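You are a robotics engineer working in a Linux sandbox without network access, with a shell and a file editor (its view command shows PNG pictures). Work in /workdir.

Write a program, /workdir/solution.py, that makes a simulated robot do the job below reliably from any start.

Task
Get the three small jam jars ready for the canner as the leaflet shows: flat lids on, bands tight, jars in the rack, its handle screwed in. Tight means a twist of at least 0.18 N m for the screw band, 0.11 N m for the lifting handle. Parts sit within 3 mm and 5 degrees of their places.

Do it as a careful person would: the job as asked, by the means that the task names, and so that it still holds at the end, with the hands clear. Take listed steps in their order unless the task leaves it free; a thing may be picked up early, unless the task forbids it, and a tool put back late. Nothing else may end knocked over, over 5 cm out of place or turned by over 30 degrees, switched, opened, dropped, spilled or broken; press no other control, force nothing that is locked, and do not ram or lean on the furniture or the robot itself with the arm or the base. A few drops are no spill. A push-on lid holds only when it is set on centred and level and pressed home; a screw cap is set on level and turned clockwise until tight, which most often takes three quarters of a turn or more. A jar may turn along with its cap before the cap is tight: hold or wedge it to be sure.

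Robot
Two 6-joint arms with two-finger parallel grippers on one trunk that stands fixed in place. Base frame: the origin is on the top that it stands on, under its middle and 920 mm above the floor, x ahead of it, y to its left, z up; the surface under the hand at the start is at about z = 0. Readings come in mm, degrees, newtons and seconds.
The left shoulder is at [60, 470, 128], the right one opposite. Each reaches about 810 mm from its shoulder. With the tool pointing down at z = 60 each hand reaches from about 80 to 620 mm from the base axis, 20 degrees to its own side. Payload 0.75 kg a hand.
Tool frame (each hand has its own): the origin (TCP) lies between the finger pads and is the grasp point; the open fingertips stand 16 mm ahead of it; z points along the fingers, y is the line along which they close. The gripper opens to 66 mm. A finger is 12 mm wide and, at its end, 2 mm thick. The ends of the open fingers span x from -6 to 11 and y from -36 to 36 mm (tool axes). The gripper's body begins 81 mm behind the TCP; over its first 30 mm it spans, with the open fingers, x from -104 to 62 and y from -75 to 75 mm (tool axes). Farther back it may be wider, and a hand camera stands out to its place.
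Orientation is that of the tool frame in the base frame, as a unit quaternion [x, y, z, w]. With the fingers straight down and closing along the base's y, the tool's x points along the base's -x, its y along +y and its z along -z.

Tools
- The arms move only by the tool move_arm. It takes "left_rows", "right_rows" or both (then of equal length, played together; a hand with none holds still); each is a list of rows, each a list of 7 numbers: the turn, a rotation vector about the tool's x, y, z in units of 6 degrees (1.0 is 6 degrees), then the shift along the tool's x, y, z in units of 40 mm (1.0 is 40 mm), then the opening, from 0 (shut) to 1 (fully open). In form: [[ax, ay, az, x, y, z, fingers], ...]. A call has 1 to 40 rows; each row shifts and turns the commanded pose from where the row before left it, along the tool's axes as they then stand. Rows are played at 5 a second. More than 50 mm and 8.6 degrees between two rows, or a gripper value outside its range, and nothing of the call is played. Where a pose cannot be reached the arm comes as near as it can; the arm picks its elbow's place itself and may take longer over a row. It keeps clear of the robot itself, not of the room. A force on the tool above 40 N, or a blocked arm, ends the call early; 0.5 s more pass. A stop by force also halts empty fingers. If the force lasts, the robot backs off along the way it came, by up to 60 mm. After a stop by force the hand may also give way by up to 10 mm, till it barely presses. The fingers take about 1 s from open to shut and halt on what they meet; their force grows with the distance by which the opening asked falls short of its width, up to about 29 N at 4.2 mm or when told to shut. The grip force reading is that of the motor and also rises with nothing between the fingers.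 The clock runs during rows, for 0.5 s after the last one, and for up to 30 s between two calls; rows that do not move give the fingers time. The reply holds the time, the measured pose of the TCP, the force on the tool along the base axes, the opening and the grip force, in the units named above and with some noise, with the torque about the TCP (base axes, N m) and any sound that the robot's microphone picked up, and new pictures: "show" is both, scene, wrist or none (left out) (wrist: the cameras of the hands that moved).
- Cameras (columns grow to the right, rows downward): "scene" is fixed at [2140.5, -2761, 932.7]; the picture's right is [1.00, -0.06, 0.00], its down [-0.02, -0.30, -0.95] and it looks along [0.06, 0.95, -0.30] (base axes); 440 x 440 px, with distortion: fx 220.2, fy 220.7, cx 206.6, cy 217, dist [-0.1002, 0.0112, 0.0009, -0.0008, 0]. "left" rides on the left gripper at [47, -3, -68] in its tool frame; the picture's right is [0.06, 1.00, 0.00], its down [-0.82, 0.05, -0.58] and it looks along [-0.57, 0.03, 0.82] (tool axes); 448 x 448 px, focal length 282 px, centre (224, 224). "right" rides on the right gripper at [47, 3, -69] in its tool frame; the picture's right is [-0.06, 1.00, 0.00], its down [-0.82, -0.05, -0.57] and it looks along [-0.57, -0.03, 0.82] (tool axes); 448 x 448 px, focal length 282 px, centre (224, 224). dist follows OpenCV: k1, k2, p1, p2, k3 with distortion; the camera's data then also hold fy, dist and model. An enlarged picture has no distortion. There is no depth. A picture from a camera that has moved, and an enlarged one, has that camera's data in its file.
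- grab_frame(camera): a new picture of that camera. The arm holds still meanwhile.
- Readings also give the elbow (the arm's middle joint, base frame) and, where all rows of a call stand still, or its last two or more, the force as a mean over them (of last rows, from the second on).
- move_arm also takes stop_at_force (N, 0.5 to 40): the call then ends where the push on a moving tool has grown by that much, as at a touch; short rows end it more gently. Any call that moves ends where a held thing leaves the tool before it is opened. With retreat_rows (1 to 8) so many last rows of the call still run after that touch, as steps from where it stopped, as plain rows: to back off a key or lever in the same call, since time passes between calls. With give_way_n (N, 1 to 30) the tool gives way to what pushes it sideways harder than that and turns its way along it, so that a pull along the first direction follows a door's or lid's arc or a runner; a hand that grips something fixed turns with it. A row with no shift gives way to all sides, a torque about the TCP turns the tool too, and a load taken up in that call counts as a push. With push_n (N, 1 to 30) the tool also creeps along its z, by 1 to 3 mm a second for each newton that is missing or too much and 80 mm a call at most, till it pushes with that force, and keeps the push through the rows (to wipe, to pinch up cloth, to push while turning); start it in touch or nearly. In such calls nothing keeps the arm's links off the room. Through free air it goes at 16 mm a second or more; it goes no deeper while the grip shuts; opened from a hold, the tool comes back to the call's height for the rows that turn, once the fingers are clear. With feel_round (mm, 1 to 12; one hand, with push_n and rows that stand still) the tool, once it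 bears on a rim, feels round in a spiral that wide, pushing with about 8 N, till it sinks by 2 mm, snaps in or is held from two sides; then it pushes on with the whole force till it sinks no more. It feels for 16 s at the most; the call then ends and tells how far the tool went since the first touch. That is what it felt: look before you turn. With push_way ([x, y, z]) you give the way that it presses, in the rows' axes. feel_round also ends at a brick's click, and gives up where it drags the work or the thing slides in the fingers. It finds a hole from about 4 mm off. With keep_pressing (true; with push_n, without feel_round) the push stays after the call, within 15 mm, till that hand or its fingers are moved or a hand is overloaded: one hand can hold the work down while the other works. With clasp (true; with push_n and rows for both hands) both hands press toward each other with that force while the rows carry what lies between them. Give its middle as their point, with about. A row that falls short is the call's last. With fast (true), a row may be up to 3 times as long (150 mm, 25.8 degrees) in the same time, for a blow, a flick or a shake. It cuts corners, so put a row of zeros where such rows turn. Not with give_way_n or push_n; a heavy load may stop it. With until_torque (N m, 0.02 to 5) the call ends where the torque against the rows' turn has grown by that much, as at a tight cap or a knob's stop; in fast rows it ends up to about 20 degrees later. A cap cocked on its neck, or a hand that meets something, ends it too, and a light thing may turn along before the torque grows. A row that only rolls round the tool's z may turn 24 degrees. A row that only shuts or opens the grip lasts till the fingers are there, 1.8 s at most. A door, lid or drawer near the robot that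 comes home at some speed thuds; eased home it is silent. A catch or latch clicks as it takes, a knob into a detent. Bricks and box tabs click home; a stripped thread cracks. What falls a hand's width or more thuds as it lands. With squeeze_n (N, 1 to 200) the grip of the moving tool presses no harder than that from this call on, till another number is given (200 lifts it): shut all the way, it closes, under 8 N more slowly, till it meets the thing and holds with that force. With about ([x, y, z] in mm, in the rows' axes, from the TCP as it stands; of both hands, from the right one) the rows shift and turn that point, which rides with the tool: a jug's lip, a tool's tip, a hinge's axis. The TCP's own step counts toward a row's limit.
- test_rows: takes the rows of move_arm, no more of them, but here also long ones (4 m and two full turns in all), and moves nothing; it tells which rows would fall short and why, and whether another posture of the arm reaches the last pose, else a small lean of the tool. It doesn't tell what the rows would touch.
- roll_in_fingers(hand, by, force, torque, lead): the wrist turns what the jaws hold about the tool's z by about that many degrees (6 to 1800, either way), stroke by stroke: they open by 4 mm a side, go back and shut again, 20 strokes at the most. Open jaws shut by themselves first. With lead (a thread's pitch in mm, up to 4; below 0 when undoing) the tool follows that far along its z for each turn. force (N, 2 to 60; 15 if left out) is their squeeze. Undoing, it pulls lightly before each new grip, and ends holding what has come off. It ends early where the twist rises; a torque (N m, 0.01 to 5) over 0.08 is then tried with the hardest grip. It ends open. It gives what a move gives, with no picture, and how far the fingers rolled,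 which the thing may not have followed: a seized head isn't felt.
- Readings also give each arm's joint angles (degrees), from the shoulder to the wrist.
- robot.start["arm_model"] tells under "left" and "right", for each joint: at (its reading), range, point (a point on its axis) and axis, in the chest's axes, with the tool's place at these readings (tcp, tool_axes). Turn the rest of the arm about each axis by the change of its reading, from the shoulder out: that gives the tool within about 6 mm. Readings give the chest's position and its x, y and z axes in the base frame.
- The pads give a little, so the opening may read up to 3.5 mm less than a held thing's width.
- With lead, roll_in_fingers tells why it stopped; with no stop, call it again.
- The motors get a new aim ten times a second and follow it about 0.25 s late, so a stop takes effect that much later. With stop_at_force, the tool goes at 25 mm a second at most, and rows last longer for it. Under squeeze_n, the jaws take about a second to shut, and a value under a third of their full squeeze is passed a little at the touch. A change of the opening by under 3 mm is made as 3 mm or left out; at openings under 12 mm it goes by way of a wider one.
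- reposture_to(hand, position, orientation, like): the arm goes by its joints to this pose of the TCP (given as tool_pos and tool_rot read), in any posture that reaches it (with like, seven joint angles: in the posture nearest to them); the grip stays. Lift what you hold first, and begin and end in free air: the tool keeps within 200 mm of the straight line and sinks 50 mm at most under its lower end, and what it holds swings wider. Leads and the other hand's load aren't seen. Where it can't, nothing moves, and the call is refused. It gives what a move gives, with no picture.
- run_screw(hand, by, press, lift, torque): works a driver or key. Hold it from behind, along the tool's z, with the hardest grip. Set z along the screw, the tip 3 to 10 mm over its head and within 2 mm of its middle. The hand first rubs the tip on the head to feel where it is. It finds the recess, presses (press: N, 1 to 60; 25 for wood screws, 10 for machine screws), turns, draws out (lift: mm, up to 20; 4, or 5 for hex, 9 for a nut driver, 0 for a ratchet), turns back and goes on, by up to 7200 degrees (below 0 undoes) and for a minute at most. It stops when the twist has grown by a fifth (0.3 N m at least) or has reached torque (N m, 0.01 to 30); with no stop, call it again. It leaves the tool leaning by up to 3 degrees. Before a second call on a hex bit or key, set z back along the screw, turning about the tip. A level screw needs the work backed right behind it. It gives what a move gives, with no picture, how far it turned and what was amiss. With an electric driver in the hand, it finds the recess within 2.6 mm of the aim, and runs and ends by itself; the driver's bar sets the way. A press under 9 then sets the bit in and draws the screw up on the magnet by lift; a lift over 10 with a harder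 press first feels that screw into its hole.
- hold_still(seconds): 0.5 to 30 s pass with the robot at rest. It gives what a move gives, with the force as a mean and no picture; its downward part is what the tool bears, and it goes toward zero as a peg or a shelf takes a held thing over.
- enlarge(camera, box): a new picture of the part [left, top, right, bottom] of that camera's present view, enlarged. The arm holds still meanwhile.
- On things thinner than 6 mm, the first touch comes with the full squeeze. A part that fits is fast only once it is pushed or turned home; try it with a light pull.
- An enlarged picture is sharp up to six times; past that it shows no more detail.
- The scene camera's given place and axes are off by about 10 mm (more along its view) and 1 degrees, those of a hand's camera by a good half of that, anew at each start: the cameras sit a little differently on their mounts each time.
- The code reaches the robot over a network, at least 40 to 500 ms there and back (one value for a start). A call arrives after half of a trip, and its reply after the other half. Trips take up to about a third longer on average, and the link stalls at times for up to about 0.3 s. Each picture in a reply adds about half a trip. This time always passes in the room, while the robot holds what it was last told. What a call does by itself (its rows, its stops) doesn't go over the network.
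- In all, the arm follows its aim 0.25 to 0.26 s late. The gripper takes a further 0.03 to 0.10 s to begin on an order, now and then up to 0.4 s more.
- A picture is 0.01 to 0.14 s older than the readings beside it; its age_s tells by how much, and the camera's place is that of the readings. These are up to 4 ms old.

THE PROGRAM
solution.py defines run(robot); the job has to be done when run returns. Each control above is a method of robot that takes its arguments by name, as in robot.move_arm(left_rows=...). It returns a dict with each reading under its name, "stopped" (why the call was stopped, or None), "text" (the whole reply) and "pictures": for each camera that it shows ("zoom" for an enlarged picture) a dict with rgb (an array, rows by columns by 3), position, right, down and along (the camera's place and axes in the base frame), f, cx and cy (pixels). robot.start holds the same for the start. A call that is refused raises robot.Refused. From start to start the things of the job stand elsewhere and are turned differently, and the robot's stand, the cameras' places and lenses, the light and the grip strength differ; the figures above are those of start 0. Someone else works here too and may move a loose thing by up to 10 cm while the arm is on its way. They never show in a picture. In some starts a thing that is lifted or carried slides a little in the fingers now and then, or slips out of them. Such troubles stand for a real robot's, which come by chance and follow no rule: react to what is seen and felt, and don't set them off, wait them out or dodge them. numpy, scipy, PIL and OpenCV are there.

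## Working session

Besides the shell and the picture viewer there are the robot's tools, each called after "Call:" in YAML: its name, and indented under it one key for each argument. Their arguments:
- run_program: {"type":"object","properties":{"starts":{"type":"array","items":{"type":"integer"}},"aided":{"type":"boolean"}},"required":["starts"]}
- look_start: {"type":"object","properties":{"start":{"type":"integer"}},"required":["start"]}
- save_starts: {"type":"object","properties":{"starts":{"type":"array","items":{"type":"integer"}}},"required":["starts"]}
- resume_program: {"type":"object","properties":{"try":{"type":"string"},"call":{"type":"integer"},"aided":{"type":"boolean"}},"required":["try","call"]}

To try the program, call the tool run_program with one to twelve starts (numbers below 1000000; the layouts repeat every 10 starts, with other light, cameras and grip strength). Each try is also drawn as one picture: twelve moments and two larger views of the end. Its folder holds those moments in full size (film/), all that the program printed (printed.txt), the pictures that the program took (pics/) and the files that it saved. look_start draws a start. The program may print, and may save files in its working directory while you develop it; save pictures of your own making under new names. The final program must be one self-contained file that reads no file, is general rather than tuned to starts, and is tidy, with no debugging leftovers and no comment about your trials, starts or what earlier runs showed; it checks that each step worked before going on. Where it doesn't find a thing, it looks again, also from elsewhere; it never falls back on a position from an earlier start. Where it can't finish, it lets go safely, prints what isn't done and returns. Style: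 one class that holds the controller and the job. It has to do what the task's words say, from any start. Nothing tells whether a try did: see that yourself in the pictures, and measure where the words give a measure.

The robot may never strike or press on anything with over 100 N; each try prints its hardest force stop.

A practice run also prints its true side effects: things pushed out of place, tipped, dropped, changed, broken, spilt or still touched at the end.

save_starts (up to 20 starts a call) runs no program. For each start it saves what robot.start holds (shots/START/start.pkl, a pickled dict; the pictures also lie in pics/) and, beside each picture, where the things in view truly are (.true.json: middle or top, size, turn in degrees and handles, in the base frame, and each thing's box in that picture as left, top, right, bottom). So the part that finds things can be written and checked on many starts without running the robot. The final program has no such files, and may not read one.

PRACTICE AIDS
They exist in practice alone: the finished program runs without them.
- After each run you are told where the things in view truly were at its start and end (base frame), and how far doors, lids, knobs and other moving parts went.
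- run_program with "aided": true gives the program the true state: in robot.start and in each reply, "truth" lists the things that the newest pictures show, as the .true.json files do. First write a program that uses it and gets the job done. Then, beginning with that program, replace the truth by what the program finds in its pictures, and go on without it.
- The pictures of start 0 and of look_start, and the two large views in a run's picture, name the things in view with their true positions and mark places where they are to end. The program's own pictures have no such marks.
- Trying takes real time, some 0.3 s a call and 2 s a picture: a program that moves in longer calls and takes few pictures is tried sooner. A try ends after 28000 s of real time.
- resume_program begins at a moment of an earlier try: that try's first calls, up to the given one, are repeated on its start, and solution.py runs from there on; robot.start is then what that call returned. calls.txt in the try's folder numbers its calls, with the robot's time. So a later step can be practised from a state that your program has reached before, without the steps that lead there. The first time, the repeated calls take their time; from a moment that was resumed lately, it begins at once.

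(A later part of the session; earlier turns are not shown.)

```bash
cd /workdir && sed -n 1,290p src/m_ctl.py
```

```text
# ---------------------------------------------------------------- controller and job

# How far a joint rests behind its command: by the arm's weight and by a jar's, for each forearm
# length of lever, and by friction, which grows with that load.
GRAVITY_LAG, JAR_LAG = np.array([[0, 1.0, 0.33, 1.2, 1.0, 0], [0, 0.3, 0.12, 0.7, 1.4, 0]]) * DEG
STEADY_LAG, FRICTION_LAG = np.array([[0, 0.23, 0, 0, 0, 0], [0.14, 0.34, 0.16, 0.05, 0.1, 0.1]]) * DEG
# Reach, azimuth inwards, height, lean, roll and side tilt (degrees) of the look round, and of rest.
SURVEY = np.array([(200, 5, 330, -8, 0, 0), (190, 45, 330, -8, 0, 0), (190, 90, 330, -8, 0, 0),
                   (300, 78, 300, 0, 0, 0), (320, 55, 250, 5, -15, 14), (340, 35, 310, -14, -50, 0),
                   (310, 35, 250, 0, 60, -12), (300, 45, 290, 15, 150, 0), (270, 55, 300, 0, 70, 0)])
OTHER_SURVEYS = np.array([(0, 0, 0, 0, 0, 0), (15, -12, 10, 6, -10, 0), (10, 8, 15, 8, -25, 0)])
REST = (250, 15, 300)
BERTH = (118.0, 84.0)    # radius and height of the space round an arm's foot that the robot keeps its hands out of
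# How each part is taken: the height on it that lies at a depth in the tool, the opening before
# and with it, the way back to clear it, how far it is lifted, how far over its seat it enters,
# and how far over its seat it is let go.
GRASPS = {
    "jar": SimpleNamespace(height=48, depth=0, open=66, width=54.5, back=49, rise=42, entry=27, release=-1),
    "lid": SimpleNamespace(height=3, depth=12, open=62, width=47.6, back=9, rise=25, entry=9, release=3.5),
    "band": SimpleNamespace(height=11, depth=8, open=66, width=55.1, back=17, rise=28, entry=12, release=-1.5),
    "closed jar": SimpleNamespace(height=11, depth=8, open=66, width=55.1, back=17, rise=90, entry=27, release=-1),
    "handle": SimpleNamespace(height=116, depth=0, open=48, width=29.8, back=34, rise=75, entry=10, release=-2),
}
# What each part goes on, and how high over that its foot comes to rest before any screwing.
SEATS = {"jar": ("rack", RACK_FLOOR), "lid": ("jar", 74.0), "band": ("lid", -2.3),
         "closed jar": ("rack", RACK_FLOOR + 66), "handle": ("rack", 28.5)}
CUPS, STUD, SPOTS = (0, 1, 2), 3, CUP_SPOTS + [np.zeros(3)]    # the places on the rack
# What may be uppermost at a cup or the stud, and about how high its foot then is.
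STACKS = [{"band": 77, "lid": 82, "jar": RACK_FLOOR}] * 3 + [{"handle": 26}]
PITCH = {"closed jar": 4.5, "handle": 1.1}
TWIST = {"closed jar": 0.32, "handle": 0.28}      # N m beyond the wrist's friction; 0.18 and 0.11 are asked
WAIST = 40                                        # how far under its band a jar is held
SEEN = 0.4                                # least score of a fit that is believed


class Setback(Exception):
    """A step did not go as planned."""


def holding(kind, lean, lower=0):
    """Where a part lies in the tool frame when the fingers take it at a lean to its axis."""
    grasp = GRASPS[kind]
    height = grasp.height - lower if np.cos(lean) > -0.8 else HEIGHT[kind] - grasp.height
    if grasp.depth and abs(np.cos(lean)) > 0.8:    # the fingertips' corners dip
        height += 4 * abs(np.sin(lean)) * np.sign(np.cos(lean))
    return inverse(pose(pointing(0, lean), height * UP) @ pose(np.eye(3), -grasp.depth * UP))


def grip_height(kind, held):
    """How high on a part's axis the fingers have it."""
    return apply(inverse(held), GRASPS[kind].depth * UP)[2]


def new_part(kind, frame):
    return SimpleNamespace(kind=kind, frame=frame, place=None, tight=False)


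def backed(tool, distance):
    return shifted(tool, -distance * tool[:3, 2])


def tilt_of(frame):
    return angle_between(frame[:3, 2], UP)


def holds_for(kind, frame, for_seat=True):
    """The ways to hold a part that lies like this, each with its cost: those in which it can
    be set on its seat, or all."""
    if tilt_of(frame) < 50 * DEG:
        leans = (0, 10, -10, 20, -20, 30, -30, 40, 50)[:{"lid": 5, "band": 7}.get(kind)]
    elif tilt_of(frame) > 130 * DEG:
        leans = () if for_seat else (180, 170, -170, 160, -160, 150, -150)
    else:
        leans = (45, 55, 35, 65, -45, -55, -35, -65) * (not GRASPS[kind].depth)
        leans += () if for_seat else (90, -90, 110, -110, 125, -125, 140, -140, 65, -65)
    lowers = (0, 26) if kind == "jar" and not for_seat else (0,)
    return [(abs(abs(lean) - abs(leans[0])) / 35 + (lean < -30) + lower / 30, holding(kind, lean * DEG, lower))
            for lower in lowers for lean in leans]


def middle_of(part):
    return apply(part.frame, SHAPES[part.kind].middle * UP)


class Canner:
    def __init__(self, robot):
        self.robot, self.reply = robot, robot.start
        self.arms = {hand: new_arm(robot.start, hand) for hand in HANDS}
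        for hand, arm in self.arms.items():
            self.read(hand)
            arm.command, arm.lag = arm.joints, np.zeros((2, 6))
            arm.opening, arm.load, arm.resting = FULL_OPENING, None, False
        self.body = np.vstack([solids_of("trunk", np.eye(4))] + [
            solids_of("arm foot", pose(np.eye(3), arm.shoulder * [1, 1, 0])) for arm in self.arms.values()])
        self.rack, self.parts, self.boards, self.stands, self.misses = None, [], [], NOTHING, []
        self.berth, self.draws = np.array(BERTH), np.random.default_rng(0)

    # ------------------------------------------------------------ moving

    def call(self, control, **arguments):
        reply = getattr(self.robot, control)(**arguments)
        if "left_tool_pos" in reply:
            self.reply = reply
            for hand in HANDS:
                self.read(hand)
        return reply

    def read(self, hand):
        """Takes over the joint readings, refined by the reading of the tool's place."""
        arm = self.arms[hand]
        joints = np.array(self.reply[hand + "_joint angles"])[JOINTS] * DEG
        read = pose(chain(arm, joints)[0][:3, :3], self.reply[hand + "_tool_pos"])
        finer = joints_for(arm, read, joints, as_read=True)
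        arm.joints = joints if finer is None else finer

    def tool(self, hand):
        return true_tool(self.arms[hand], self.arms[hand].joints)

    def play(self, commands, **options):
        """Plays a list of joint commands for each hand that moves. Tells whether the twist rose."""
        rows = {}
        for hand, path in commands.items():
            arm = self.arms[hand]
            frames = [chain(arm, joints)[0] for joints in [arm.command, *path]]
            rows[hand] = [[*(turn_vector(step[:3, :3]) / (6 * DEG)).tolist(), *(step[:3, 3] / 40).tolist(),
                           arm.opening / FULL_OPENING]
                          for step in (inverse(a) @ b for a, b in zip(frames, frames[1:]))]
        count = max(map(len, rows.values()))
        for hand in rows:
            rows[hand] += [[0] * 6 + rows[hand][-1][6:]] * (count - len(rows[hand]))
        for first in range(0, count, 40):
            reply = self.call("move_arm", **{hand + "_rows": rows[hand][first:first + 40] for hand in rows}, **options)
            stopped = reply["stopped"]
            if not stopped and "out of reach" in reply["text"]:
                stopped, self.berth = "the arm keeps clear of the robot", self.berth + 4
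            if stopped:
                for arm in self.arms.values():
                    arm.command = arm.joints
                if "torque grew" not in stopped:
                    raise Setback(stopped)
                return True
            for hand, path in commands.items():
                self.arms[hand].command = path[:first + 40][-1]
        return False

    def anchor(self, hand):
        """Gives the present command anew as an absolute pose, for rows only add up."""
        arm = self.arms[hand]
        frame = chain(arm, arm.command)[0]
        with contextlib.suppress(self.robot.Refused):
            self.call("reposture_to", hand=hand, position=frame[:3, 3].tolist(),
                      orientation=Rotation.from_matrix(frame[:3, :3]).as_quat().tolist(),
                      like=np.insert(arm.command / DEG, 2, 0).tolist())

    def posture(self, hand, target):
        arm = self.arms[hand]
        rough = posture_for(arm, target)
        joints = None if rough is None else joints_for(arm, target, rough)
        if joints is None:
            raise Setback("a pose is out of reach")
        return joints

    def sweep(self, hand, start, goal):
        """Postures from the start to the goal, one a row, easing in and out."""
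        arm, count = self.arms[hand], 2
        while True:
            path = start + (1 - np.cos(np.linspace(0, np.pi, count + 1)))[:, None] / 2 * (goal - start)
            frames = [chain(arm, joints)[0] for joints in path]
            steps = np.array([difference(b, a) for a, b in zip(frames, frames[1:])])
            excess = max(np.linalg.norm(steps[:, :3], axis=1).max() / 30,
                         np.linalg.norm(steps[:, 3:], axis=1).max() / (6.5 * DEG))
            if excess <= 1:
                return list(path[1:])
            count = int(np.ceil(count * excess))

    def lead(self, hand, path):
        """Commands that make the joints follow a path in spite of friction and gravity,
        and the way in which each joint goes last."""
        arm = self.arms[hand]
        commands, before, way = [], arm.joints, np.zeros(6)
        weight = GRAVITY_LAG + JAR_LAG * (arm.load is not None and "jar" in arm.load.kind)
        for joints in path:
            moving = np.abs(joints - before) > 0.05 * DEG
            way, before = np.where(moving, np.sign(joints - before), way), np.where(moving, joints, before)
            learnt = arm.lag.mean(0) + way * (arm.lag[0] - arm.lag[1]) / 2
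            sag = weight * gravity_levers(arm, joints) + STEADY_LAG
            commands.append(joints + sag + way * (FRICTION_LAG + 0.52 * np.abs(sag)) + learnt)
        return commands, way

    def drive(self, hand, path, free=True, **options):
        """Takes the joints along a path. In free air, learns from how far short they stop."""
        arm, start = self.arms[hand], self.arms[hand].joints
        commands, way = self.lead(hand, path)
        arm.resting = False
        self.play({hand: commands + commands[-1:]}, **options)
        miss = np.clip(path[-1] - arm.joints, -0.5 * DEG, 0.5 * DEG)
        if free:
            gain = np.where(np.abs(arm.joints - start) > 0.03 * DEG, 0.15, 0.4)
            arm.lag = np.clip(arm.lag + np.array([way > 0, way < 0]) * gain * miss, -DEG, DEG)

    def glide(self, hand, target, step=12.0, free=True):
        """A straight move that slows down towards its end."""
        arm, start = self.arms[hand], self.tool(hand)
        change = difference(target, start)
        count = np.ceil(1.5 * max(np.linalg.norm(change[:3]) / step, np.linalg.norm(change[3:]) / (5 * DEG), 0.5))
        path = [arm.joints]
        for share in np.sin(np.linspace(0, np.pi / 2, int(count) + 1)[1:]):
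            path.append(joints_for(arm, nudged(start, change * share), path[-1]))
            if path[-1] is None:
                raise Setback("a pose is out of reach")
        self.drive(hand, path[1:], free)

    def settle(self, hand, target, tolerance, point=(0, 0, 0)):
        """Corrects until a point of the tool rests at its place in the target pose. The last
        millimetre is made up by the wrist, whose joints stick least."""
        arm = self.arms[hand]
        for attempt in range(8):
            tool = self.tool(hand)
            miss = apply(target, point) - apply(tool, point)
            aside, askew = np.linalg.norm(miss[:2]), angle_between(tool[:3, 2], target[:3, 2])
            if aside < tolerance and abs(miss[2]) < 1.5 * tolerance and askew < DEG:
                return
            if aside < 1.8 and abs(miss[2]) < 1.5 * tolerance and askew < 0.7 * DEG and tilt_of(tool) > 120 * DEG:
                _, points, axes = chain(arm, arm.joints)
                slope = np.cross(axes[3:5], apply(tool, point) - points[3:5])[:, :2].T
                self.drive(hand, [arm.joints + np.r_[0, 0, 0, np.linalg.solve(slope, miss[:2]), 0]])
            else:
                self.glide(hand, target)
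        if np.linalg.norm(apply(target, point) - apply(self.tool(hand), point)) > 3.5:
            raise Setback("the hand is held off its place")

    def relax(self, hand):
        """Stops pressing and twisting, and stays."""
        self.drive(hand, [self.arms[hand].joints])

    def grip(self, hand, opening):
        arm = self.arms[hand]
        arm.opening = opening
        self.play({hand: [arm.command] * 4})

    def grips(self, hand, kind):
        return abs(self.reply[hand + "_opening"] - GRASPS[kind].width) < 3.2

    # ------------------------------------------------------------ planning

    def solids(self, without=()):
        return np.vstack([self.body, self.stands] + [
            solids_of(part.kind, part.frame) for part in self.parts
            if not any(part is other for other in [*without, *(arm.load for arm in self.arms.values())])])

    def shape_of(self, hand):
        """The points of the hand with what it holds."""
        arm = self.arms[hand]
        if arm.load is None:
            return hand_points(arm.opening)
        return np.vstack([hand_points(GRASPS[arm.load.kind].width), load_points(arm.load.kind, arm.held)])

    def room(self, without=(), other=None):
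        """What a hand has to keep clear of: all but the given parts, and the other hand if named."""
        points = arm_points(self.arms[other], self.arms[other].joints, self.shape_of(other)) if other else []
        berths = [[*arm.shoulder[:2], 0, *UP, *self.berth] for arm in self.arms.values()]
        return SimpleNamespace(solids=np.vstack([self.solids(without), berths]), boards=self.boards, other=points)

    def crowding(self, hand, tool, local, room):
        """The cost of a tool pose by how near things are; infinite where they are too near."""
        arm = self.arms[hand]
        joints = posture_for(arm, tool)
        points = arm_points(arm, joints, local)
        points[:len(local), :3] = apply(tool, local[:, :3])
        gaps = gaps_in(room, points)
        return np.inf if gaps.min() < 0 else 0.25 * np.log1p(np.exp(-gaps / 3).sum() * 3)

    def best_pose(self, hand, kind, held, frame, room, back, rise):
        """The cost and the tool pose of the best way round to have a part at the frame, such that
        the hand can also go back along its fingers and straight up from there."""
        arm, local, options = self.arms[hand], hand_points(GRASPS[kind].open), []
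        downhill = azimuth_of(frame[2, :2])
        for spin in downhill + np.arange(0, 360, 10) * DEG:
            tool = frame @ pose(turn(spin * UP), np.zeros(3)) @ inverse(held)
            ways = [backed(tool, back), shifted(tool, rise * UP)]
            if abs(tool[2, 1]) > 0.33 or np.isinf(cost := strain(arm, tool)):
                continue
            cost = max(cost, *(strain(arm, way) for way in ways)) + 12 * tool[2, 1] ** 2
            if np.isfinite(cost):
                options.append((cost + self.crowding(hand, tool, local, room), tool, ways))
        for cost, tool, ways in sorted(options, key=lambda option: option[0]):
            passed = [nudged(tool, share * difference(way, tool)) for way in ways for share in (0.3, 0.6, 1)]
            if np.isfinite(cost) and all(np.isfinite(self.crowding(hand, step, local, room)) for step in passed):
                return cost, tool
        return np.inf, None
```

```bash
cd /workdir && sed -n 290,560p src/m_ctl.py
```

```text
        return np.inf, None

    def pose_at(self, hand, part, held, frame):
        grasp = GRASPS[part.kind]
        return self.best_pose(hand, part.kind, held, frame, self.room(self.stack_of(frame, part)),
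                              grasp.back + 25, grasp.rise)

    def stack_of(self, frame, part):
        """The part, and the other parts in line with it when it is at the frame."""
        return [part] + [other for other in self.parts if other is not self.rack
                         and np.linalg.norm(other.frame[:2, 3] - frame[:2, 3]) < 15]

    def plan_transfer(self, part, start, seat):
        """The hand and the hold with which to take a part from one frame to another, or None."""
        best, plan = np.inf, None
        for (cost, held), hand in itertools.product(holds_for(part.kind, start), HANDS):
            for frame in (start, seat):
                cost += self.pose_at(hand, part, held, frame)[0] if cost < best else 0
            if cost < best:
                best, plan = cost, (hand, held)
        return plan

    def raised(self, hand, joints, rise):
        """The posture with the tool that much higher, drawn in as far as the reach needs."""
        arm = self.arms[hand]
        tool = true_tool(arm, joints)
        for pull in np.arange(0, 2.1, 0.25) * rise:
            higher = shifted(tool, rise * UP - pull * level(azimuth_of(tool[:3, 3] - arm.shoulder)))
            if np.isfinite(strain(arm, higher)):
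                return posture_for(arm, higher)
        return joints

    def routes(self, hand, goal):
        """Lists of postures by which to go to the goal, the short and low ones first."""
        arm = self.arms[hand]
        yield [goal]
        lifted = [[self.raised(hand, joints, rise) for joints in (arm.joints, goal)] for rise in (20, 45, 90, 150)]
        routes = [[lifted[-1][0], self.posture(hand, self.outlook(hand, *REST)), lifted[-1][1], goal]]
        for first, last in lifted:
            routes += [[first, goal], [last, goal], [first, last, goal]]
        for spread in np.linspace(25, 110, 120):
            via = true_tool(arm, arm.joints + self.draws.uniform(0.2, 0.8) * (goal - arm.joints))
            via = nudged(via, spread * (self.draws.normal(size=6) * [1, 1, 0.5, 0, 0, 0.004] + [0, 0, 0.5, 0, 0, 0]))
            if np.isfinite(strain(arm, via)):
                first, last = lifted[self.draws.integers(3)]
                routes += [[posture_for(arm, via), goal], [first, posture_for(arm, via), last, goal]]

        def length(route):
            frames = [chain(arm, joints)[0] for joints in [arm.joints] + route]
            return sum(np.linalg.norm(difference(a, b) * [1, 1, 2, 60, 60, 60]) for a, b in zip(frames, frames[1:]))

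        yield from sorted(routes, key=length)

    def travel(self, hand, target, alone=True):
        """Takes the hand to a pose by a way that is free, with the other one at rest unless it helps."""
        if alone:
            self.rest(OTHER[hand])
        self.anchor(hand)
        arm, goal = self.arms[hand], self.posture(hand, target)
        room, local = self.room(other=OTHER[hand]), self.shape_of(hand)

        def spare(joints):
            return gaps_in(room, arm_points(arm, joints, local)).min()

        ends = [(joints, spare(joints) - 3) for joints in (arm.joints, goal)]
        best, chosen = -14, None
        for route in self.routes(hand, goal):
            path, worst = np.vstack([self.sweep(hand, *leg) for leg in zip([arm.joints] + route, route)]), np.inf
            for joints in path:
                wanted = min(15, *(gap + np.linalg.norm((joints - end) * [60, 60, 50, 30, 30, 10]) for end, gap in ends))
                if (worst := min(worst, spare(joints) - wanted)) <= best:
                    break
            else:
                best, chosen = worst, path
            if best >= 0:
                break
        self.note("route", None, None, best, [])
        if chosen is None:
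            raise Setback("no free way for the %s hand" % hand)
        self.drive(hand, chosen)

    def rest(self, hand):
        if not self.arms[hand].resting:
            self.travel(hand, self.outlook(hand, *REST), alone=False)
            self.arms[hand].resting = True

    # ------------------------------------------------------------ looking

    def view_of(self, hand, picture):
        arm = self.arms[hand]
        joints = joints_for(arm, stated_camera(picture) @ inverse(arm.mount), arm.joints, as_read=True)
        joints = arm.joints if joints is None else joints
        tool = true_tool(arm, joints)
        return prepare(SimpleNamespace(
            hand=hand, rgb=np.ascontiguousarray(picture["rgb"], np.uint8), lens=lens_of(picture),
            joints=joints, tool=tool, camera=tool @ true_mount(arm), opening=self.reply[hand + "_opening"]))

    def look(self, hand, point=None, radius=0.0):
        """A new view from the hand as it stands; enlarged round a point if one is given."""
        self.play({hand: [self.arms[hand].command]})
        if point is None:
            return self.view_of(hand, self.call("grab_frame", camera=hand)["pictures"][hand])
        arm = self.arms[hand]
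        whole = SimpleNamespace(camera=self.tool(hand) @ true_mount(arm), lens=arm.lens)
        spots = project(whole, point + radius * np.vstack([np.eye(3), -np.eye(3)]) @ whole.camera[:3, :3].T)
        half = np.clip(np.ptp(spots, axis=0).max() / 2, 40, arm.frame_size / 2)
        middle = np.clip(spots.mean(0), half, arm.frame_size - half)
        box = np.r_[middle - half, middle + half].astype(int).tolist()
        return self.view_of(hand, self.call("enlarge", camera=hand, box=box)["pictures"]["zoom"])

    def outlook(self, hand, reach, azimuth, height, lean=0, roll=0, side=0):
        """A tool pose given from the hand's shoulder, mirrored for the left hand."""
        mirror = DEG if hand == "right" else -DEG
        place = self.arms[hand].shoulder * [1, 1, 0] + reach * level(azimuth * mirror) + height * UP
        rotation = pointing(azimuth * mirror, lean * DEG) @ turn([side * mirror, 0, 0])
        return pose(rotation @ turn([0, 0, roll * mirror]), place)

    def survey(self, entries):
        """Views of the whole top from both hands."""
        views = []
        for hand in HANDS:
            self.anchor(hand)
        for entry in entries:
            goals = {hand: self.posture(hand, self.outlook(hand, *entry)) for hand in HANDS}
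            self.play({hand: self.sweep(hand, self.arms[hand].command, goal) + [goal] * 2
                       for hand, goal in goals.items()}, show="wrist")
            views += [self.view_of(hand, self.reply["pictures"][hand]) for hand in HANDS]
        for arm in self.arms.values():
            arm.resting = False
        return views

    def calibrate(self):
        """Finds both arms' errors from how the top's grain lies in overlapping views."""
        views = []
        for change in OTHER_SURVEYS:
            views += self.survey(SURVEY + change)
            adjust(self.arms, views, grain_matches(views, rough=True), [200, 60, 20, 6, 2, 1, 0.6])
            support = adjust(self.arms, views, grain_matches(views, rough=False), [1, 0.6, 0.4, 0.4])
            if np.sum(support > 40) >= 2 * len(SURVEY) - 2:
                break
        for view in views:
            view.tool = view.camera @ inverse(true_mount(self.arms[view.hand]))
        return views

    def vantages(self, hand, part):
        """Two tool poses from which the camera sees a part well, from different sides."""
        arm, middle, local = self.arms[hand], middle_of(part), self.shape_of(hand) + [0, 0, 0, 12]
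        room, screens, options = self.room(), self.screens(part), []
        nearest = 140 + 1.4 * SHAPES[part.kind].size
        for further, steep, swing in itertools.product((0, 50, 110), (78, 66, 54, 42), (0, -25, 25, -55, 55)):
            azimuth = azimuth_of(middle - arm.shoulder) + (swing + self.draws.uniform(-10, 10)) * DEG
            eye = middle + (nearest + further) * (UP * np.sin(steep * DEG) - level(azimuth) * np.cos(steep * DEG))
            rotation = pointing(azimuth, (75 - steep) * DEG)
            tool = pose(rotation, eye - rotation @ arm.mount[:3, 3])
            cost = strain(arm, tool) + further / 120 + ((66 - steep) / 35) ** 2
            if np.isfinite(cost) and np.isfinite(self.crowding(hand, tool, local, room)):
                unseen = hidden(screens, outline(part.kind, part.frame, eye)[0][::8], eye).mean()
                options.append((cost + 4 * unseen, eye - middle, tool))
        pairs = [(a[0] + b[0] + 0.1 * max(0, 32 - angle_between(a[1], b[1]) / DEG), a, b)
                 for a, b in itertools.combinations(options, 2)]
        if not pairs:
            raise Setback("no view of the " + part.kind)
        return [option[2] for option in sorted(min(pairs, key=lambda pair: pair[0])[1:], key=lambda o: o[1][2])]

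    def screens(self, part):
        """The solids that may hide a part: all but itself and what it rests on or holds."""
        solids = self.solids(self.stack_of(part.frame, part) if part is not self.rack else [part])
        return solids[np.linalg.norm(solids[:, :3] - part.frame[:3, 3], axis=1) < 330]

    def sight(self, hand, *parts):
        """Looks closely from two sides at a spot where one of these parts may be.
        Takes over where the best fitting one is and returns it, or None if none fits."""
        first = parts[0]
        if self.arms[hand].load is None:
            self.arms[hand].opening = FULL_OPENING
        for _ in range(2):
            views = []
            for tool in self.vantages(hand, first):
                self.travel(hand, tool)
                views.append(self.unloaded(self.look(hand, middle_of(first), SHAPES[first.kind].size + 18)))
            frame, score, part = max(((*closer_fit(views, part.kind, part.frame, self.screens(first)), part)
                                      for part in parts), key=lambda fit: fit[1])
            self.note("locate", part, frame, score, views)
            if score > SEEN:
                self.move(part, frame)
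                return part
        return None

    def locate(self, hand, part):
        if self.sight(hand, part) is None:
            raise Setback("the %s is not where it was" % part.kind)

    def unloaded(self, view):
        """The view with what its hand holds masked out."""
        arm = self.arms[view.hand]
        if arm.load is not None:
            mask_out(view, load_points(arm.load.kind, arm.held)[:, :3])
        return view

    def move(self, part, frame):
        """Takes over a part's new place; what is on the rack goes with it."""
        for other in self.parts:
            if part is self.rack and other.place is not None:
                other.frame = frame @ inverse(part.frame) @ other.frame
        part.frame = frame

    def confirm(self, hand, part):
        """Looks at a part from just over it and takes over where it is."""
        view = self.look(hand)
        frame, score = fit_part([view], part.kind, part.frame, [2, 2, 1], [0, 0, 0], self.screens(part))
        self.note("confirm", part, frame, score, [view])
        if score < SEEN:
            raise Setback("the %s is not where it was" % part.kind)
        self.move(part, frame)

    def check_load(self, hand):
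        """Looks at what the hand holds, for it may have slid. Returns the view."""
        arm, view = self.arms[hand], self.look(hand)
        kind = arm.load.kind
        if not self.grips(hand, kind):
            raise Setback("the %s is not in the fingers" % kind)
        frame, score = fit_part([view], kind, view.tool @ arm.held, [2, 0.3, 2.5], [0.005, 0.08, 0],
                                axes=view.tool[:3, :3], pivot=grip_height(kind, arm.held))
        self.note("load", arm.load, frame, score, [view], view.tool @ arm.held)
        if score > SEEN:
            arm.held = inverse(view.tool) @ frame
        return view

    def rack_stands(self, hand):
        """Looks past the hand's load to tell whether the rack is still where it was."""
        view = self.unloaded(self.check_load(hand))
        frame, score = fit_part([view], "rack", self.rack.frame, [2, 2, 1], [0, 0, 0.02], self.screens(self.rack))
        self.note("hover", self.rack, frame, score, [view])
        return score > SEEN and np.linalg.norm(frame[:2, 3] - self.rack.frame[:2, 3]) < 2.5

    def note(self, *a):
        pass

    def take_stock(self, views):
        """Finds the rack and the loose parts. Returns what may be a part but is not sure to be."""
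        frame, score = find_rack(views, self.body, azimuth_of(self.rack.frame[:3, 0]) if self.rack else 0)
        if score < 0.3:
            raise Setback("the rack is not to be seen")
        first = self.rack is None
        if first:
            self.rack = new_part("rack", frame)
            self.boards = find_boards(views, np.vstack([self.body, solids_of("rack", frame)]))
        self.move(self.rack, frame)
        self.parts, doubtful = [self.rack] + [part for part in self.parts if part.place is not None], []
        found = [fit for kind in (*DISCS, "jar", "handle") for fit in find_loose(views, kind, self.boards, self.body)]
        for score, kind, frame in sorted(found, key=lambda fit: -fit[0]):
            part = new_part(kind, frame)
            if self.is_new(part):
                missed = any(np.linalg.norm(middle_of(part) - spot) < 12 for spot in self.misses)
                (self.parts if score > SEEN and not missed else doubtful).append(part)
        for part in self.parts * first:
            if part.kind == "handle" or part.kind == "lid" and part.frame[2, 3] > POST_TOP - 5:
                stand = solids_of("lid post" if part.kind == "lid" else "handle holder", aimed(part.kind, part.frame, UP))
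                self.stands = np.vstack([self.stands, stand])
        self.note("stock", None, None, 0, views, [(s, k, f) for s, k, f in found])
        return doubtful

    def is_new(self, part):
        """Tells whether no known part takes up the place of this one."""
        known = np.vstack([NOTHING] + [solids_of(other.kind, other.frame) for other in self.parts[1:]])
        return distance_to(known, np.array([middle_of(part)]))[0] > 3
```

```bash
cd /workdir && cat src/n_job.py
```

```text
    # ------------------------------------------------------------ taking and setting down

    def placed(self, kind, place):
        return next((part for part in self.parts if part.place == place and part.kind in (kind, "closed jar")), None)

    def lacking(self, kind):
        """The places that have no part of this kind yet."""
        return [place for place in ((STUD,) if kind == "handle" else CUPS) if not self.placed(kind, place)]

    def loose(self, kind):
        return [part for part in self.parts if part.kind == kind and part.place is None]

    def base_of(self, kind, place):
        return self.rack if SEATS[kind][0] == "rack" else self.placed(SEATS[kind][0], place)

    def seat(self, kind, place):
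        """The frame in which a part rests when it has been set on."""
        base = self.base_of(kind, place)
        return pose(np.eye(3), apply(base.frame, SPOTS[place] * (base is self.rack) + SEATS[kind][1] * UP))

    def nearest_hand(self, part):
        return min(HANDS, key=lambda hand: np.linalg.norm(part.frame[:3, 3] - self.arms[hand].shoulder))

    def pick(self, hand, part, held):
        arm, grasp = self.arms[hand], GRASPS[part.kind]
        tool = self.pose_at(hand, part, held, part.frame)[1]
        if tool is None:
            raise Setback("no way to take the " + part.kind)
        arm.opening = grasp.open
        self.travel(hand, backed(tool, grasp.back + 25))
        self.take_hold(hand, part, tool)
        self.lift(hand, part, grasp.rise)

    def take_hold(self, hand, part, tool):
        """From over a part: makes sure of where it is, goes down and shuts the fingers on it."""
        grasp, before = GRASPS[part.kind], part.frame
        self.confirm(hand, part)
        tool = shifted(tool, part.frame[:3, 3] - before[:3, 3])
        self.glide(hand, backed(tool, grasp.back))
        self.settle(hand, backed(tool, grasp.back), 1.5)
        self.glide(hand, tool, 8)
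        self.settle(hand, tool, 0.7)
        self.grip(hand, 0)
        if not self.grips(hand, part.kind):
            raise Setback("the fingers did not shut on the " + part.kind)

    def lift(self, hand, part, rise):
        arm, tool = self.arms[hand], self.tool(hand)
        held = inverse(tool) @ part.frame
        arm.load, arm.origin = part, part.frame
        arm.held = shifted(held, -apply(held, grip_height(part.kind, held) * UP)[1] * np.array([0, 1, 0]))
        self.glide(hand, shifted(tool, rise * UP))
        if not self.grips(hand, part.kind):
            raise Setback("the %s did not come along" % part.kind)

    def over(self, hand, tool, frame):
        """The pose nearest to the given one in which the hand has its load at the frame."""
        held = self.arms[hand].held
        tool = swung(tool, tool[:3, 3], turn_between((tool @ held)[:3, 2], frame[:3, 2]))
        return shifted(tool, frame[:3, 3] - (tool @ held)[:3, 3])

    def carry(self, hand, frame):
        """Takes the load over a frame. Returns the tool pose for setting it down there."""
        arm = self.arms[hand]
        tool = self.pose_at(hand, arm.load, arm.held, frame)[1]
        if tool is None:
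            raise Setback("no way to set down the " + arm.load.kind)
        self.travel(hand, shifted(tool, GRASPS[arm.load.kind].rise * UP))
        return tool

    def set_down(self, hand, tool, frame):
        """From over the frame: lowers the load on to it and lets go."""
        arm, grasp = self.arms[hand], GRASPS[self.arms[hand].load.kind]
        self.glide(hand, shifted(self.over(hand, tool, frame), grasp.entry * UP))
        self.check_load(hand)
        tool = self.over(hand, tool, frame)
        for attempt, aside in enumerate([np.zeros(3)] * 2 + [1.5 * level(k * 72 * DEG) for k in (0, 2, 4, 1, 3)]):
            entry = shifted(tool, aside + grasp.entry * UP)
            if attempt:
                self.glide(hand, entry)
            self.settle(hand, entry, 0.5, arm.held[:3, 3])
            self.glide(hand, shifted(tool, aside + grasp.release * UP), 3, free=False)
            short = (self.tool(hand) @ arm.held)[:3, 3] - frame[:3, 3]
            self.note("down", arm.load, self.tool(hand) @ arm.held, 0, [], frame)
            if short[2] < max(grasp.release, 0) + 2.8:
                break
        else:
            raise Setback("the %s does not go down into its place" % arm.load.kind)
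        arm.load.frame = self.tool(hand) @ arm.held
        self.let_go(hand, arm.load.kind)

    def let_go(self, hand, kind):
        arm, grasp = self.arms[hand], GRASPS[kind]
        self.relax(hand)
        arm.load = None
        self.grip(hand, grasp.open)
        self.glide(hand, backed(self.tool(hand), grasp.back + 25))

    def sits(self, part, place):
        off = part.frame[:3, 3] - self.seat(part.kind, place)[:3, 3]
        return (np.linalg.norm(off[:2]) < (2.6 if part.kind == "lid" else 4) and -8 < off[2] < 2.5
                and tilt_of(part.frame) < 4 * DEG)

    def inspect(self, place, hand=None):
        """Looks at a place on the rack and takes over what is there. What is there but does
        not sit counts as loose. Returns the uppermost part, or None."""
        guesses = {kind: new_part(kind, pose(np.eye(3), apply(self.rack.frame, SPOTS[place] + height * UP)))
                   for kind, height in STACKS[place].items()}
        first = next(iter(guesses.values()))
        known = {part.kind: part for part in self.stack_of(first.frame, first)[1:]}
        self.parts += guesses.values()
        top = self.sight(hand or self.nearest_hand(first), *guesses.values())
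        self.forget([*known.values(), *guesses.values()])
        if top is None:
            return None
        under = [known.get(kind, guess) for kind, guess in guesses.items()][list(guesses).index(top.kind) + 1:]
        for part in under:
            part.place = place
        self.parts[1:1] = [top] + under
        if self.sits(top, place):
            if top.kind == "band":
                self.forget(under)
                top.kind = "closed jar"
            top.place, top.tight = place, top.kind in known and known[top.kind].tight
        return top

    def forget(self, parts):
        self.parts = [part for part in self.parts if not any(part is other for other in parts)]

    def free_frames(self, part):
        """Frames in which a part can be put down with room round it, nearest first."""
        solids = self.solids([part])
        corners = [apply(frame, [*(half * signs), 0]) for frame, half in self.boards
                   for signs in itertools.product((-1, 1), repeat=2)]
        known_top = Delaunay(np.vstack([solids[:, :3], *corners])[:, :2])
        spots = np.mgrid[-200:201:25, -200:201:25, 0:1].reshape(3, -1).T + middle_of(part) * [1, 1, 0]
        spots = spots[(known_top.find_simplex(spots[:, :2]) >= 0) & (np.abs(off_boards(self.boards, spots)) > 45)
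                      & (distance_to(solids, spots + 20 * UP) > 65)]
        for spot in sorted(spots, key=lambda spot: np.linalg.norm(spot - middle_of(part))):
            spot = spot + ground_height(self.boards, spot) * UP
            if part.kind != "handle":
                yield pose(np.eye(3), spot)
            if part.kind == "jar" and tilt_of(part.frame) > 50 * DEG:
                yield from (lying("jar", spot + 28 * UP, angle * DEG) for angle in range(0, 360, 45))

    def shunt(self, part, seat):
        """Puts a part that cannot be taken straight to its seat down somewhere handier."""
        holds = [(hand, held) for hand in HANDS for _, held in holds_for(part.kind, part.frame, for_seat=False)]
        holds = [hold for hold in holds if np.isfinite(self.pose_at(hold[0], part, hold[1], part.frame)[0])]
        for frame in self.free_frames(part):
            hold = next((hold for hold in holds if self.pose_at(hold[0], part, hold[1], frame)[0] < 3), None)
            if hold and self.plan_transfer(part, frame, seat):
                self.pick(hold[0], part, hold[1])
                self.set_down(hold[0], self.carry(hold[0], frame), frame)
                return True
        return False

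    def mount(self, kind):
        """Takes a loose part of this kind to a free place, and looks how it sits there."""
        def urgency(part):
            distance = np.linalg.norm(part.frame[:2, 3] - self.rack.frame[:2, 3])
            return distance > 70, tilt_of(part.frame) < 50 * DEG, distance

        loose = self.loose(kind)[:len(self.lacking(kind))]
        if not loose:
            raise Setback("no %s is to be seen" % kind)
        crowd = np.mean([part.frame[:3, 3] for part in loose], 0)
        places = sorted(self.lacking(kind), key=lambda place: -np.linalg.norm(self.seat(kind, place)[:3, 3] - crowd))
        for part in sorted(loose, key=urgency):
            self.locate(self.nearest_hand(part), part)
            for place in places:
                if plan := self.plan_transfer(part, part.frame, self.seat(kind, place)):
                    return self.transfer(*plan, part, place)
            if self.shunt(part, self.seat(kind, places[0])):
                return
        raise Setback("the %s cannot be taken to its place" % kind)

    def transfer(self, hand, held, part, place):
        base = self.base_of(part.kind, place)
        if not any(base is other for other in self.stack_of(part.frame, part)):
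            self.locate(hand, base)
        self.pick(hand, part, held)
        self.put(hand, self.carry(hand, self.seat(part.kind, place)), place)

    def put(self, hand, tool, place):
        """From over a place on the rack: sets the load down there, and looks how it sits."""
        kind = self.arms[hand].load.kind
        if not self.rack_stands(hand):
            self.locate(hand, self.rack)
            tool = self.carry(hand, self.seat(kind, place))
        self.set_down(hand, tool, self.seat(kind, place))
        top = self.inspect(place, hand)
        if top is None or top.kind not in (kind, "closed jar"):
            raise Setback("the %s is not where it was put" % kind)

    # ------------------------------------------------------------ screwing

    def plan_screwing(self, part):
        """The hand that can best turn a part from straight above, its first pose, and its stroke."""
        grasp, options = GRASPS[part.kind], []
        room, local = self.room(self.stack_of(part.frame, part)), hand_points(grasp.open)
        point = apply(part.frame, (grasp.height + grasp.depth) * UP)
        for hand, arm in self.arms.items():
            start, run = None, 0
            for roll in np.arange(-160, 161, 10) * DEG:
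                tool = pose(pointing(azimuth_of(point - arm.shoulder), 0, roll), point)
                poses = [tool, backed(tool, grasp.back + 25)]
                cost = strain(arm, backed(tool, grasp.back + 25 if part.kind == "handle" else grasp.rise))
                if np.isfinite(cost) and all(np.isfinite(self.crowding(hand, p, local, room)) for p in poses):
                    start, run = (tool, 0) if start is None else (start, run + 10 * DEG)
                    options.append((np.linalg.norm(point - arm.shoulder) / 200 - run, hand, start, run))
                else:
                    start = None
        if not options or max(option[3] for option in options) < 60 * DEG:
            raise Setback("no room to turn the " + part.kind)
        return min(options, key=lambda option: option[0])[1:]

    def stroke(self, hand, angle, step, pitch=0.0, press=0.0, **options):
        """Turns clockwise by the wrist alone, following a thread down and pressing (by mm of the
        arm's give). Tells whether the twist rose."""
        arm = self.arms[hand]
        lower = joints_for(arm, shifted(self.tool(hand), -(0.5 + pitch * angle / (2 * np.pi)) * UP), arm.joints)
        change = angle * clockwise(arm) + (lower - arm.joints) * (pitch > 0)
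        shares = np.linspace(0, 1, int(np.ceil(angle / step)) + 1)[1:, None]
        commands, _ = self.lead(hand, arm.joints + shares * change)
        if press:
            down = downwards(arm)
            commands = self.lead(hand, arm.joints + press * down + shares * change)[0]
            self.play({hand: commands[:1] * 2})
        return self.play({hand: commands}, **options)

    def twist_reading(self, hand):
        return self.reply[hand + "_moment"][2]

    def tighten(self, hand, kind, friction, press=0.0):
        """Winds the wrist on in small steps. Tells whether the twist got as high as it should."""
        arm, firm = self.arms[hand], 0
        self.stroke(hand, 0.3 * DEG, DEG, press=press)
        for _ in range(30):
            twist = self.twist_reading(hand) - friction
            self.note("twist", None, None, twist, [])
            firm = firm + 1 if twist > TWIST[kind] else 0
            if firm == 2:
                return True
            step = 0 if firm else np.clip((TWIST[kind] + 0.04 - twist) * 3, 0.3, 1) * DEG
            self.play({hand: [arm.command + step * clockwise(arm)] * 2})
        return False

    def regrip(self, hand, part, tool):
        """Lets go of a part, rolls back to the tool pose's turn and takes it again at its middle."""
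        grasp = GRASPS[part.kind]
        self.relax(hand)
        sunk = self.tool(hand)[2, 3] - grasp.height - grasp.depth
        self.grip(hand, grasp.open)
        part.frame = pose(np.eye(3), [*part.frame[:2, 3], sunk])
        tool = pose(tool[:3, :3], apply(part.frame, (grasp.height + grasp.depth) * UP))
        self.drive(hand, self.sweep(hand, self.arms[hand].joints, self.posture(hand, tool)))
        self.confirm(hand, part)
        self.settle(hand, pose(tool[:3, :3], apply(part.frame, (grasp.height + grasp.depth) * UP)), 0.6)
        self.grip(hand, 0)
        if not self.grips(hand, part.kind):
            raise Setback("the fingers did not shut on the " + part.kind)

    def begin_screwing(self, part):
        hand, tool, angle = self.plan_screwing(part)
        grasp = GRASPS[part.kind]
        self.arms[hand].opening = grasp.open
        self.travel(hand, backed(tool, grasp.back + 25))
        self.take_hold(hand, part, tool)
        return hand, tool, angle

    def screw_handle(self, handle):
        """Screws the handle down. The hand presses the rack to the top, so that it stays put."""
        hand, tool, angle = self.begin_screwing(handle)
        for _ in range(int(2600 * DEG / angle)):
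            rose = self.stroke(hand, angle - 30 * DEG, 3 * DEG, PITCH["handle"], press=3, until_torque=0.12)
            self.note("stroke", handle, self.tool(hand), rose, [])
            if rose and self.tighten(hand, "handle", 0.04, press=3):
                break
            self.regrip(hand, handle, tool)
        else:
            raise Setback("the handle does not get tight")
        self.let_go(hand, "handle")
        self.locate(hand, self.rack)
        self.locate(hand, handle)
        handle.tight = handle.frame[2, 3] - self.rack.frame[2, 3] < BOSS_TOP + 2

    def screw_band(self, jar):
        """Runs a band down in the rack, where the jar then turns along, and tightens it in the air."""
        hand, tool, angle = self.begin_screwing(jar)
        for _ in range(int(1100 * DEG / angle) + 1):
            top = jar.frame[2, 3]
            self.stroke(hand, angle, 6 * DEG, PITCH[jar.kind], press=2)
            self.note("stroke", jar, self.tool(hand), 0, [])
            self.regrip(hand, jar, tool)
            if (top - jar.frame[2, 3] < 0.4 * PITCH[jar.kind] * angle / (2 * np.pi)
                    or jar.frame[2, 3] < self.seat(jar.kind, jar.place)[2, 3] + 0.7):
                break
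        self.tighten_aloft(hand, jar, angle)

    def plan_holding(self, hand, jar):
        """Where a hand that has a jar by its band takes it, and the other hand's pose at its body."""
        arm, room, options = self.arms[hand], self.room([jar]), []
        inward = level(azimuth_of(arm.shoulder - jar.frame[:3, 3]))
        for rise, pull, lean in itertools.product((115, 135, 155, 180), (0, 25, 50), (90, 80)):
            way, held = rise * UP + pull * inward, inverse(pose(pointing(0, lean * DEG), -WAIST * UP))
            cost, side = self.best_pose(OTHER[hand], "jar", held, shifted(jar.frame, way), room, 90, 0)
            options.append((cost + rise / 150 + pull / 25 + strain(arm, shifted(self.tool(hand), way)), way, side))
        cost, way, side = min(options, key=lambda option: option[0])
        if np.isinf(cost):
            raise Setback("no room to hold a jar")
        return way, side

    def tighten_aloft(self, hand, jar, angle):
        """Lifts the jar by its band over its cup, holds it with the other hand and tightens."""
        arm, helper, rise = self.arms[hand], OTHER[hand], GRASPS[jar.kind].rise
        way, side = self.plan_holding(hand, jar)
        self.lift(hand, jar, rise)
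        self.glide(hand, shifted(self.tool(hand), way - rise * UP))
        self.arms[helper].opening = FULL_OPENING
        self.travel(helper, backed(side, 90), alone=False)
        self.check_load(hand)
        side = pose(side[:3, :3], apply(self.tool(hand) @ arm.held, -WAIST * UP))
        self.glide(helper, backed(side, 50))
        self.settle(helper, backed(side, 50), 1.5)
        self.glide(helper, side, 8)
        self.settle(helper, side, 0.9)
        self.grip(helper, 0)
        if not self.grips(helper, "jar"):
            raise Setback("the jar did not come along with its band")
        jar.tight = any(self.stroke(hand, 38 * DEG, DEG, until_torque=0.08) and self.tighten(hand, jar.kind, 0.04)
                        for _ in range(int(angle / (45 * DEG))))
        self.relax(hand)
        self.let_go(helper, "jar")
        self.rest(helper)
        self.anchor(hand)
        self.glide(hand, shifted(self.tool(hand), rise * UP - way))
        self.put(hand, self.tool(hand), jar.place)

    # ------------------------------------------------------------ the job

    def undone(self):
        """What is still to do, in the leaflet's order, as (words, action, argument)."""
        def mounting(kind, words):
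            return [(words, self.mount, kind)] * len(self.lacking(kind))

        def screwing(kind, words, action):
            return [(words, action, part) for part in self.parts
                    if part.kind == kind and part.place is not None and not part.tight]

        return (mounting("jar", "a jar into the rack") + mounting("lid", "a lid on to its jar")
                + screwing("closed jar", "a band tight", self.screw_band) + mounting("band", "a band on to its jar")
                + mounting("handle", "the handle on to the rack") + screwing("handle", "the handle tight", self.screw_handle))

    def recover(self):
        """Sets down what is held and takes both hands out of the way."""
        for hand in sorted(HANDS, key=lambda hand: self.arms[hand].load is not None):
            arm = self.arms[hand]
            arm.command = arm.joints
            self.anchor(hand)
            if arm.load is not None and self.grips(hand, arm.load.kind):
                try:
                    self.set_down(hand, self.carry(hand, arm.origin), arm.origin)
                except Setback as setback:
                    print("Could not put back the %s: %s" % (arm.load.kind, setback))
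            arm.load = None
            if arm.opening < FULL_OPENING or self.tool(hand)[2, 3] < 200:
                self.relax(hand)
                self.grip(hand, FULL_OPENING)
                for distance in (60, 30):
                    if np.isfinite(strain(arm, backed(self.tool(hand), distance))):
                        self.glide(hand, backed(self.tool(hand), distance))
                        break
            self.rest(hand)

    def attempt(self, number):
        """Takes stock, and works until all is done and has been looked over."""
        if number:
            self.recover()
        looked_over = self.rack is None
        self.take_stock(self.survey(SURVEY + OTHER_SURVEYS[number % 3]) if self.rack else self.calibrate())
        for _ in range(30):
            if not looked_over:
                self.locate(self.nearest_hand(self.rack), self.rack)
                for place in (*CUPS, STUD):
                    self.inspect(place)
            if not self.undone():
                return
            _, action, argument = self.undone()[0]
            action(argument)
            looked_over = bool(self.undone())

    def work(self):
        for number in range(10):
            try:
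                self.attempt(number)
                break
            except (Setback, self.robot.Refused) as setback:
                print("Setback:", setback)
                self.note("setback", None, None, 0, [])
        with contextlib.suppress(Setback, self.robot.Refused):
            self.recover()
        for words, _, _ in self.undone():
            print("Not done:", words)


def run(robot):
    Canner(robot).work()
```

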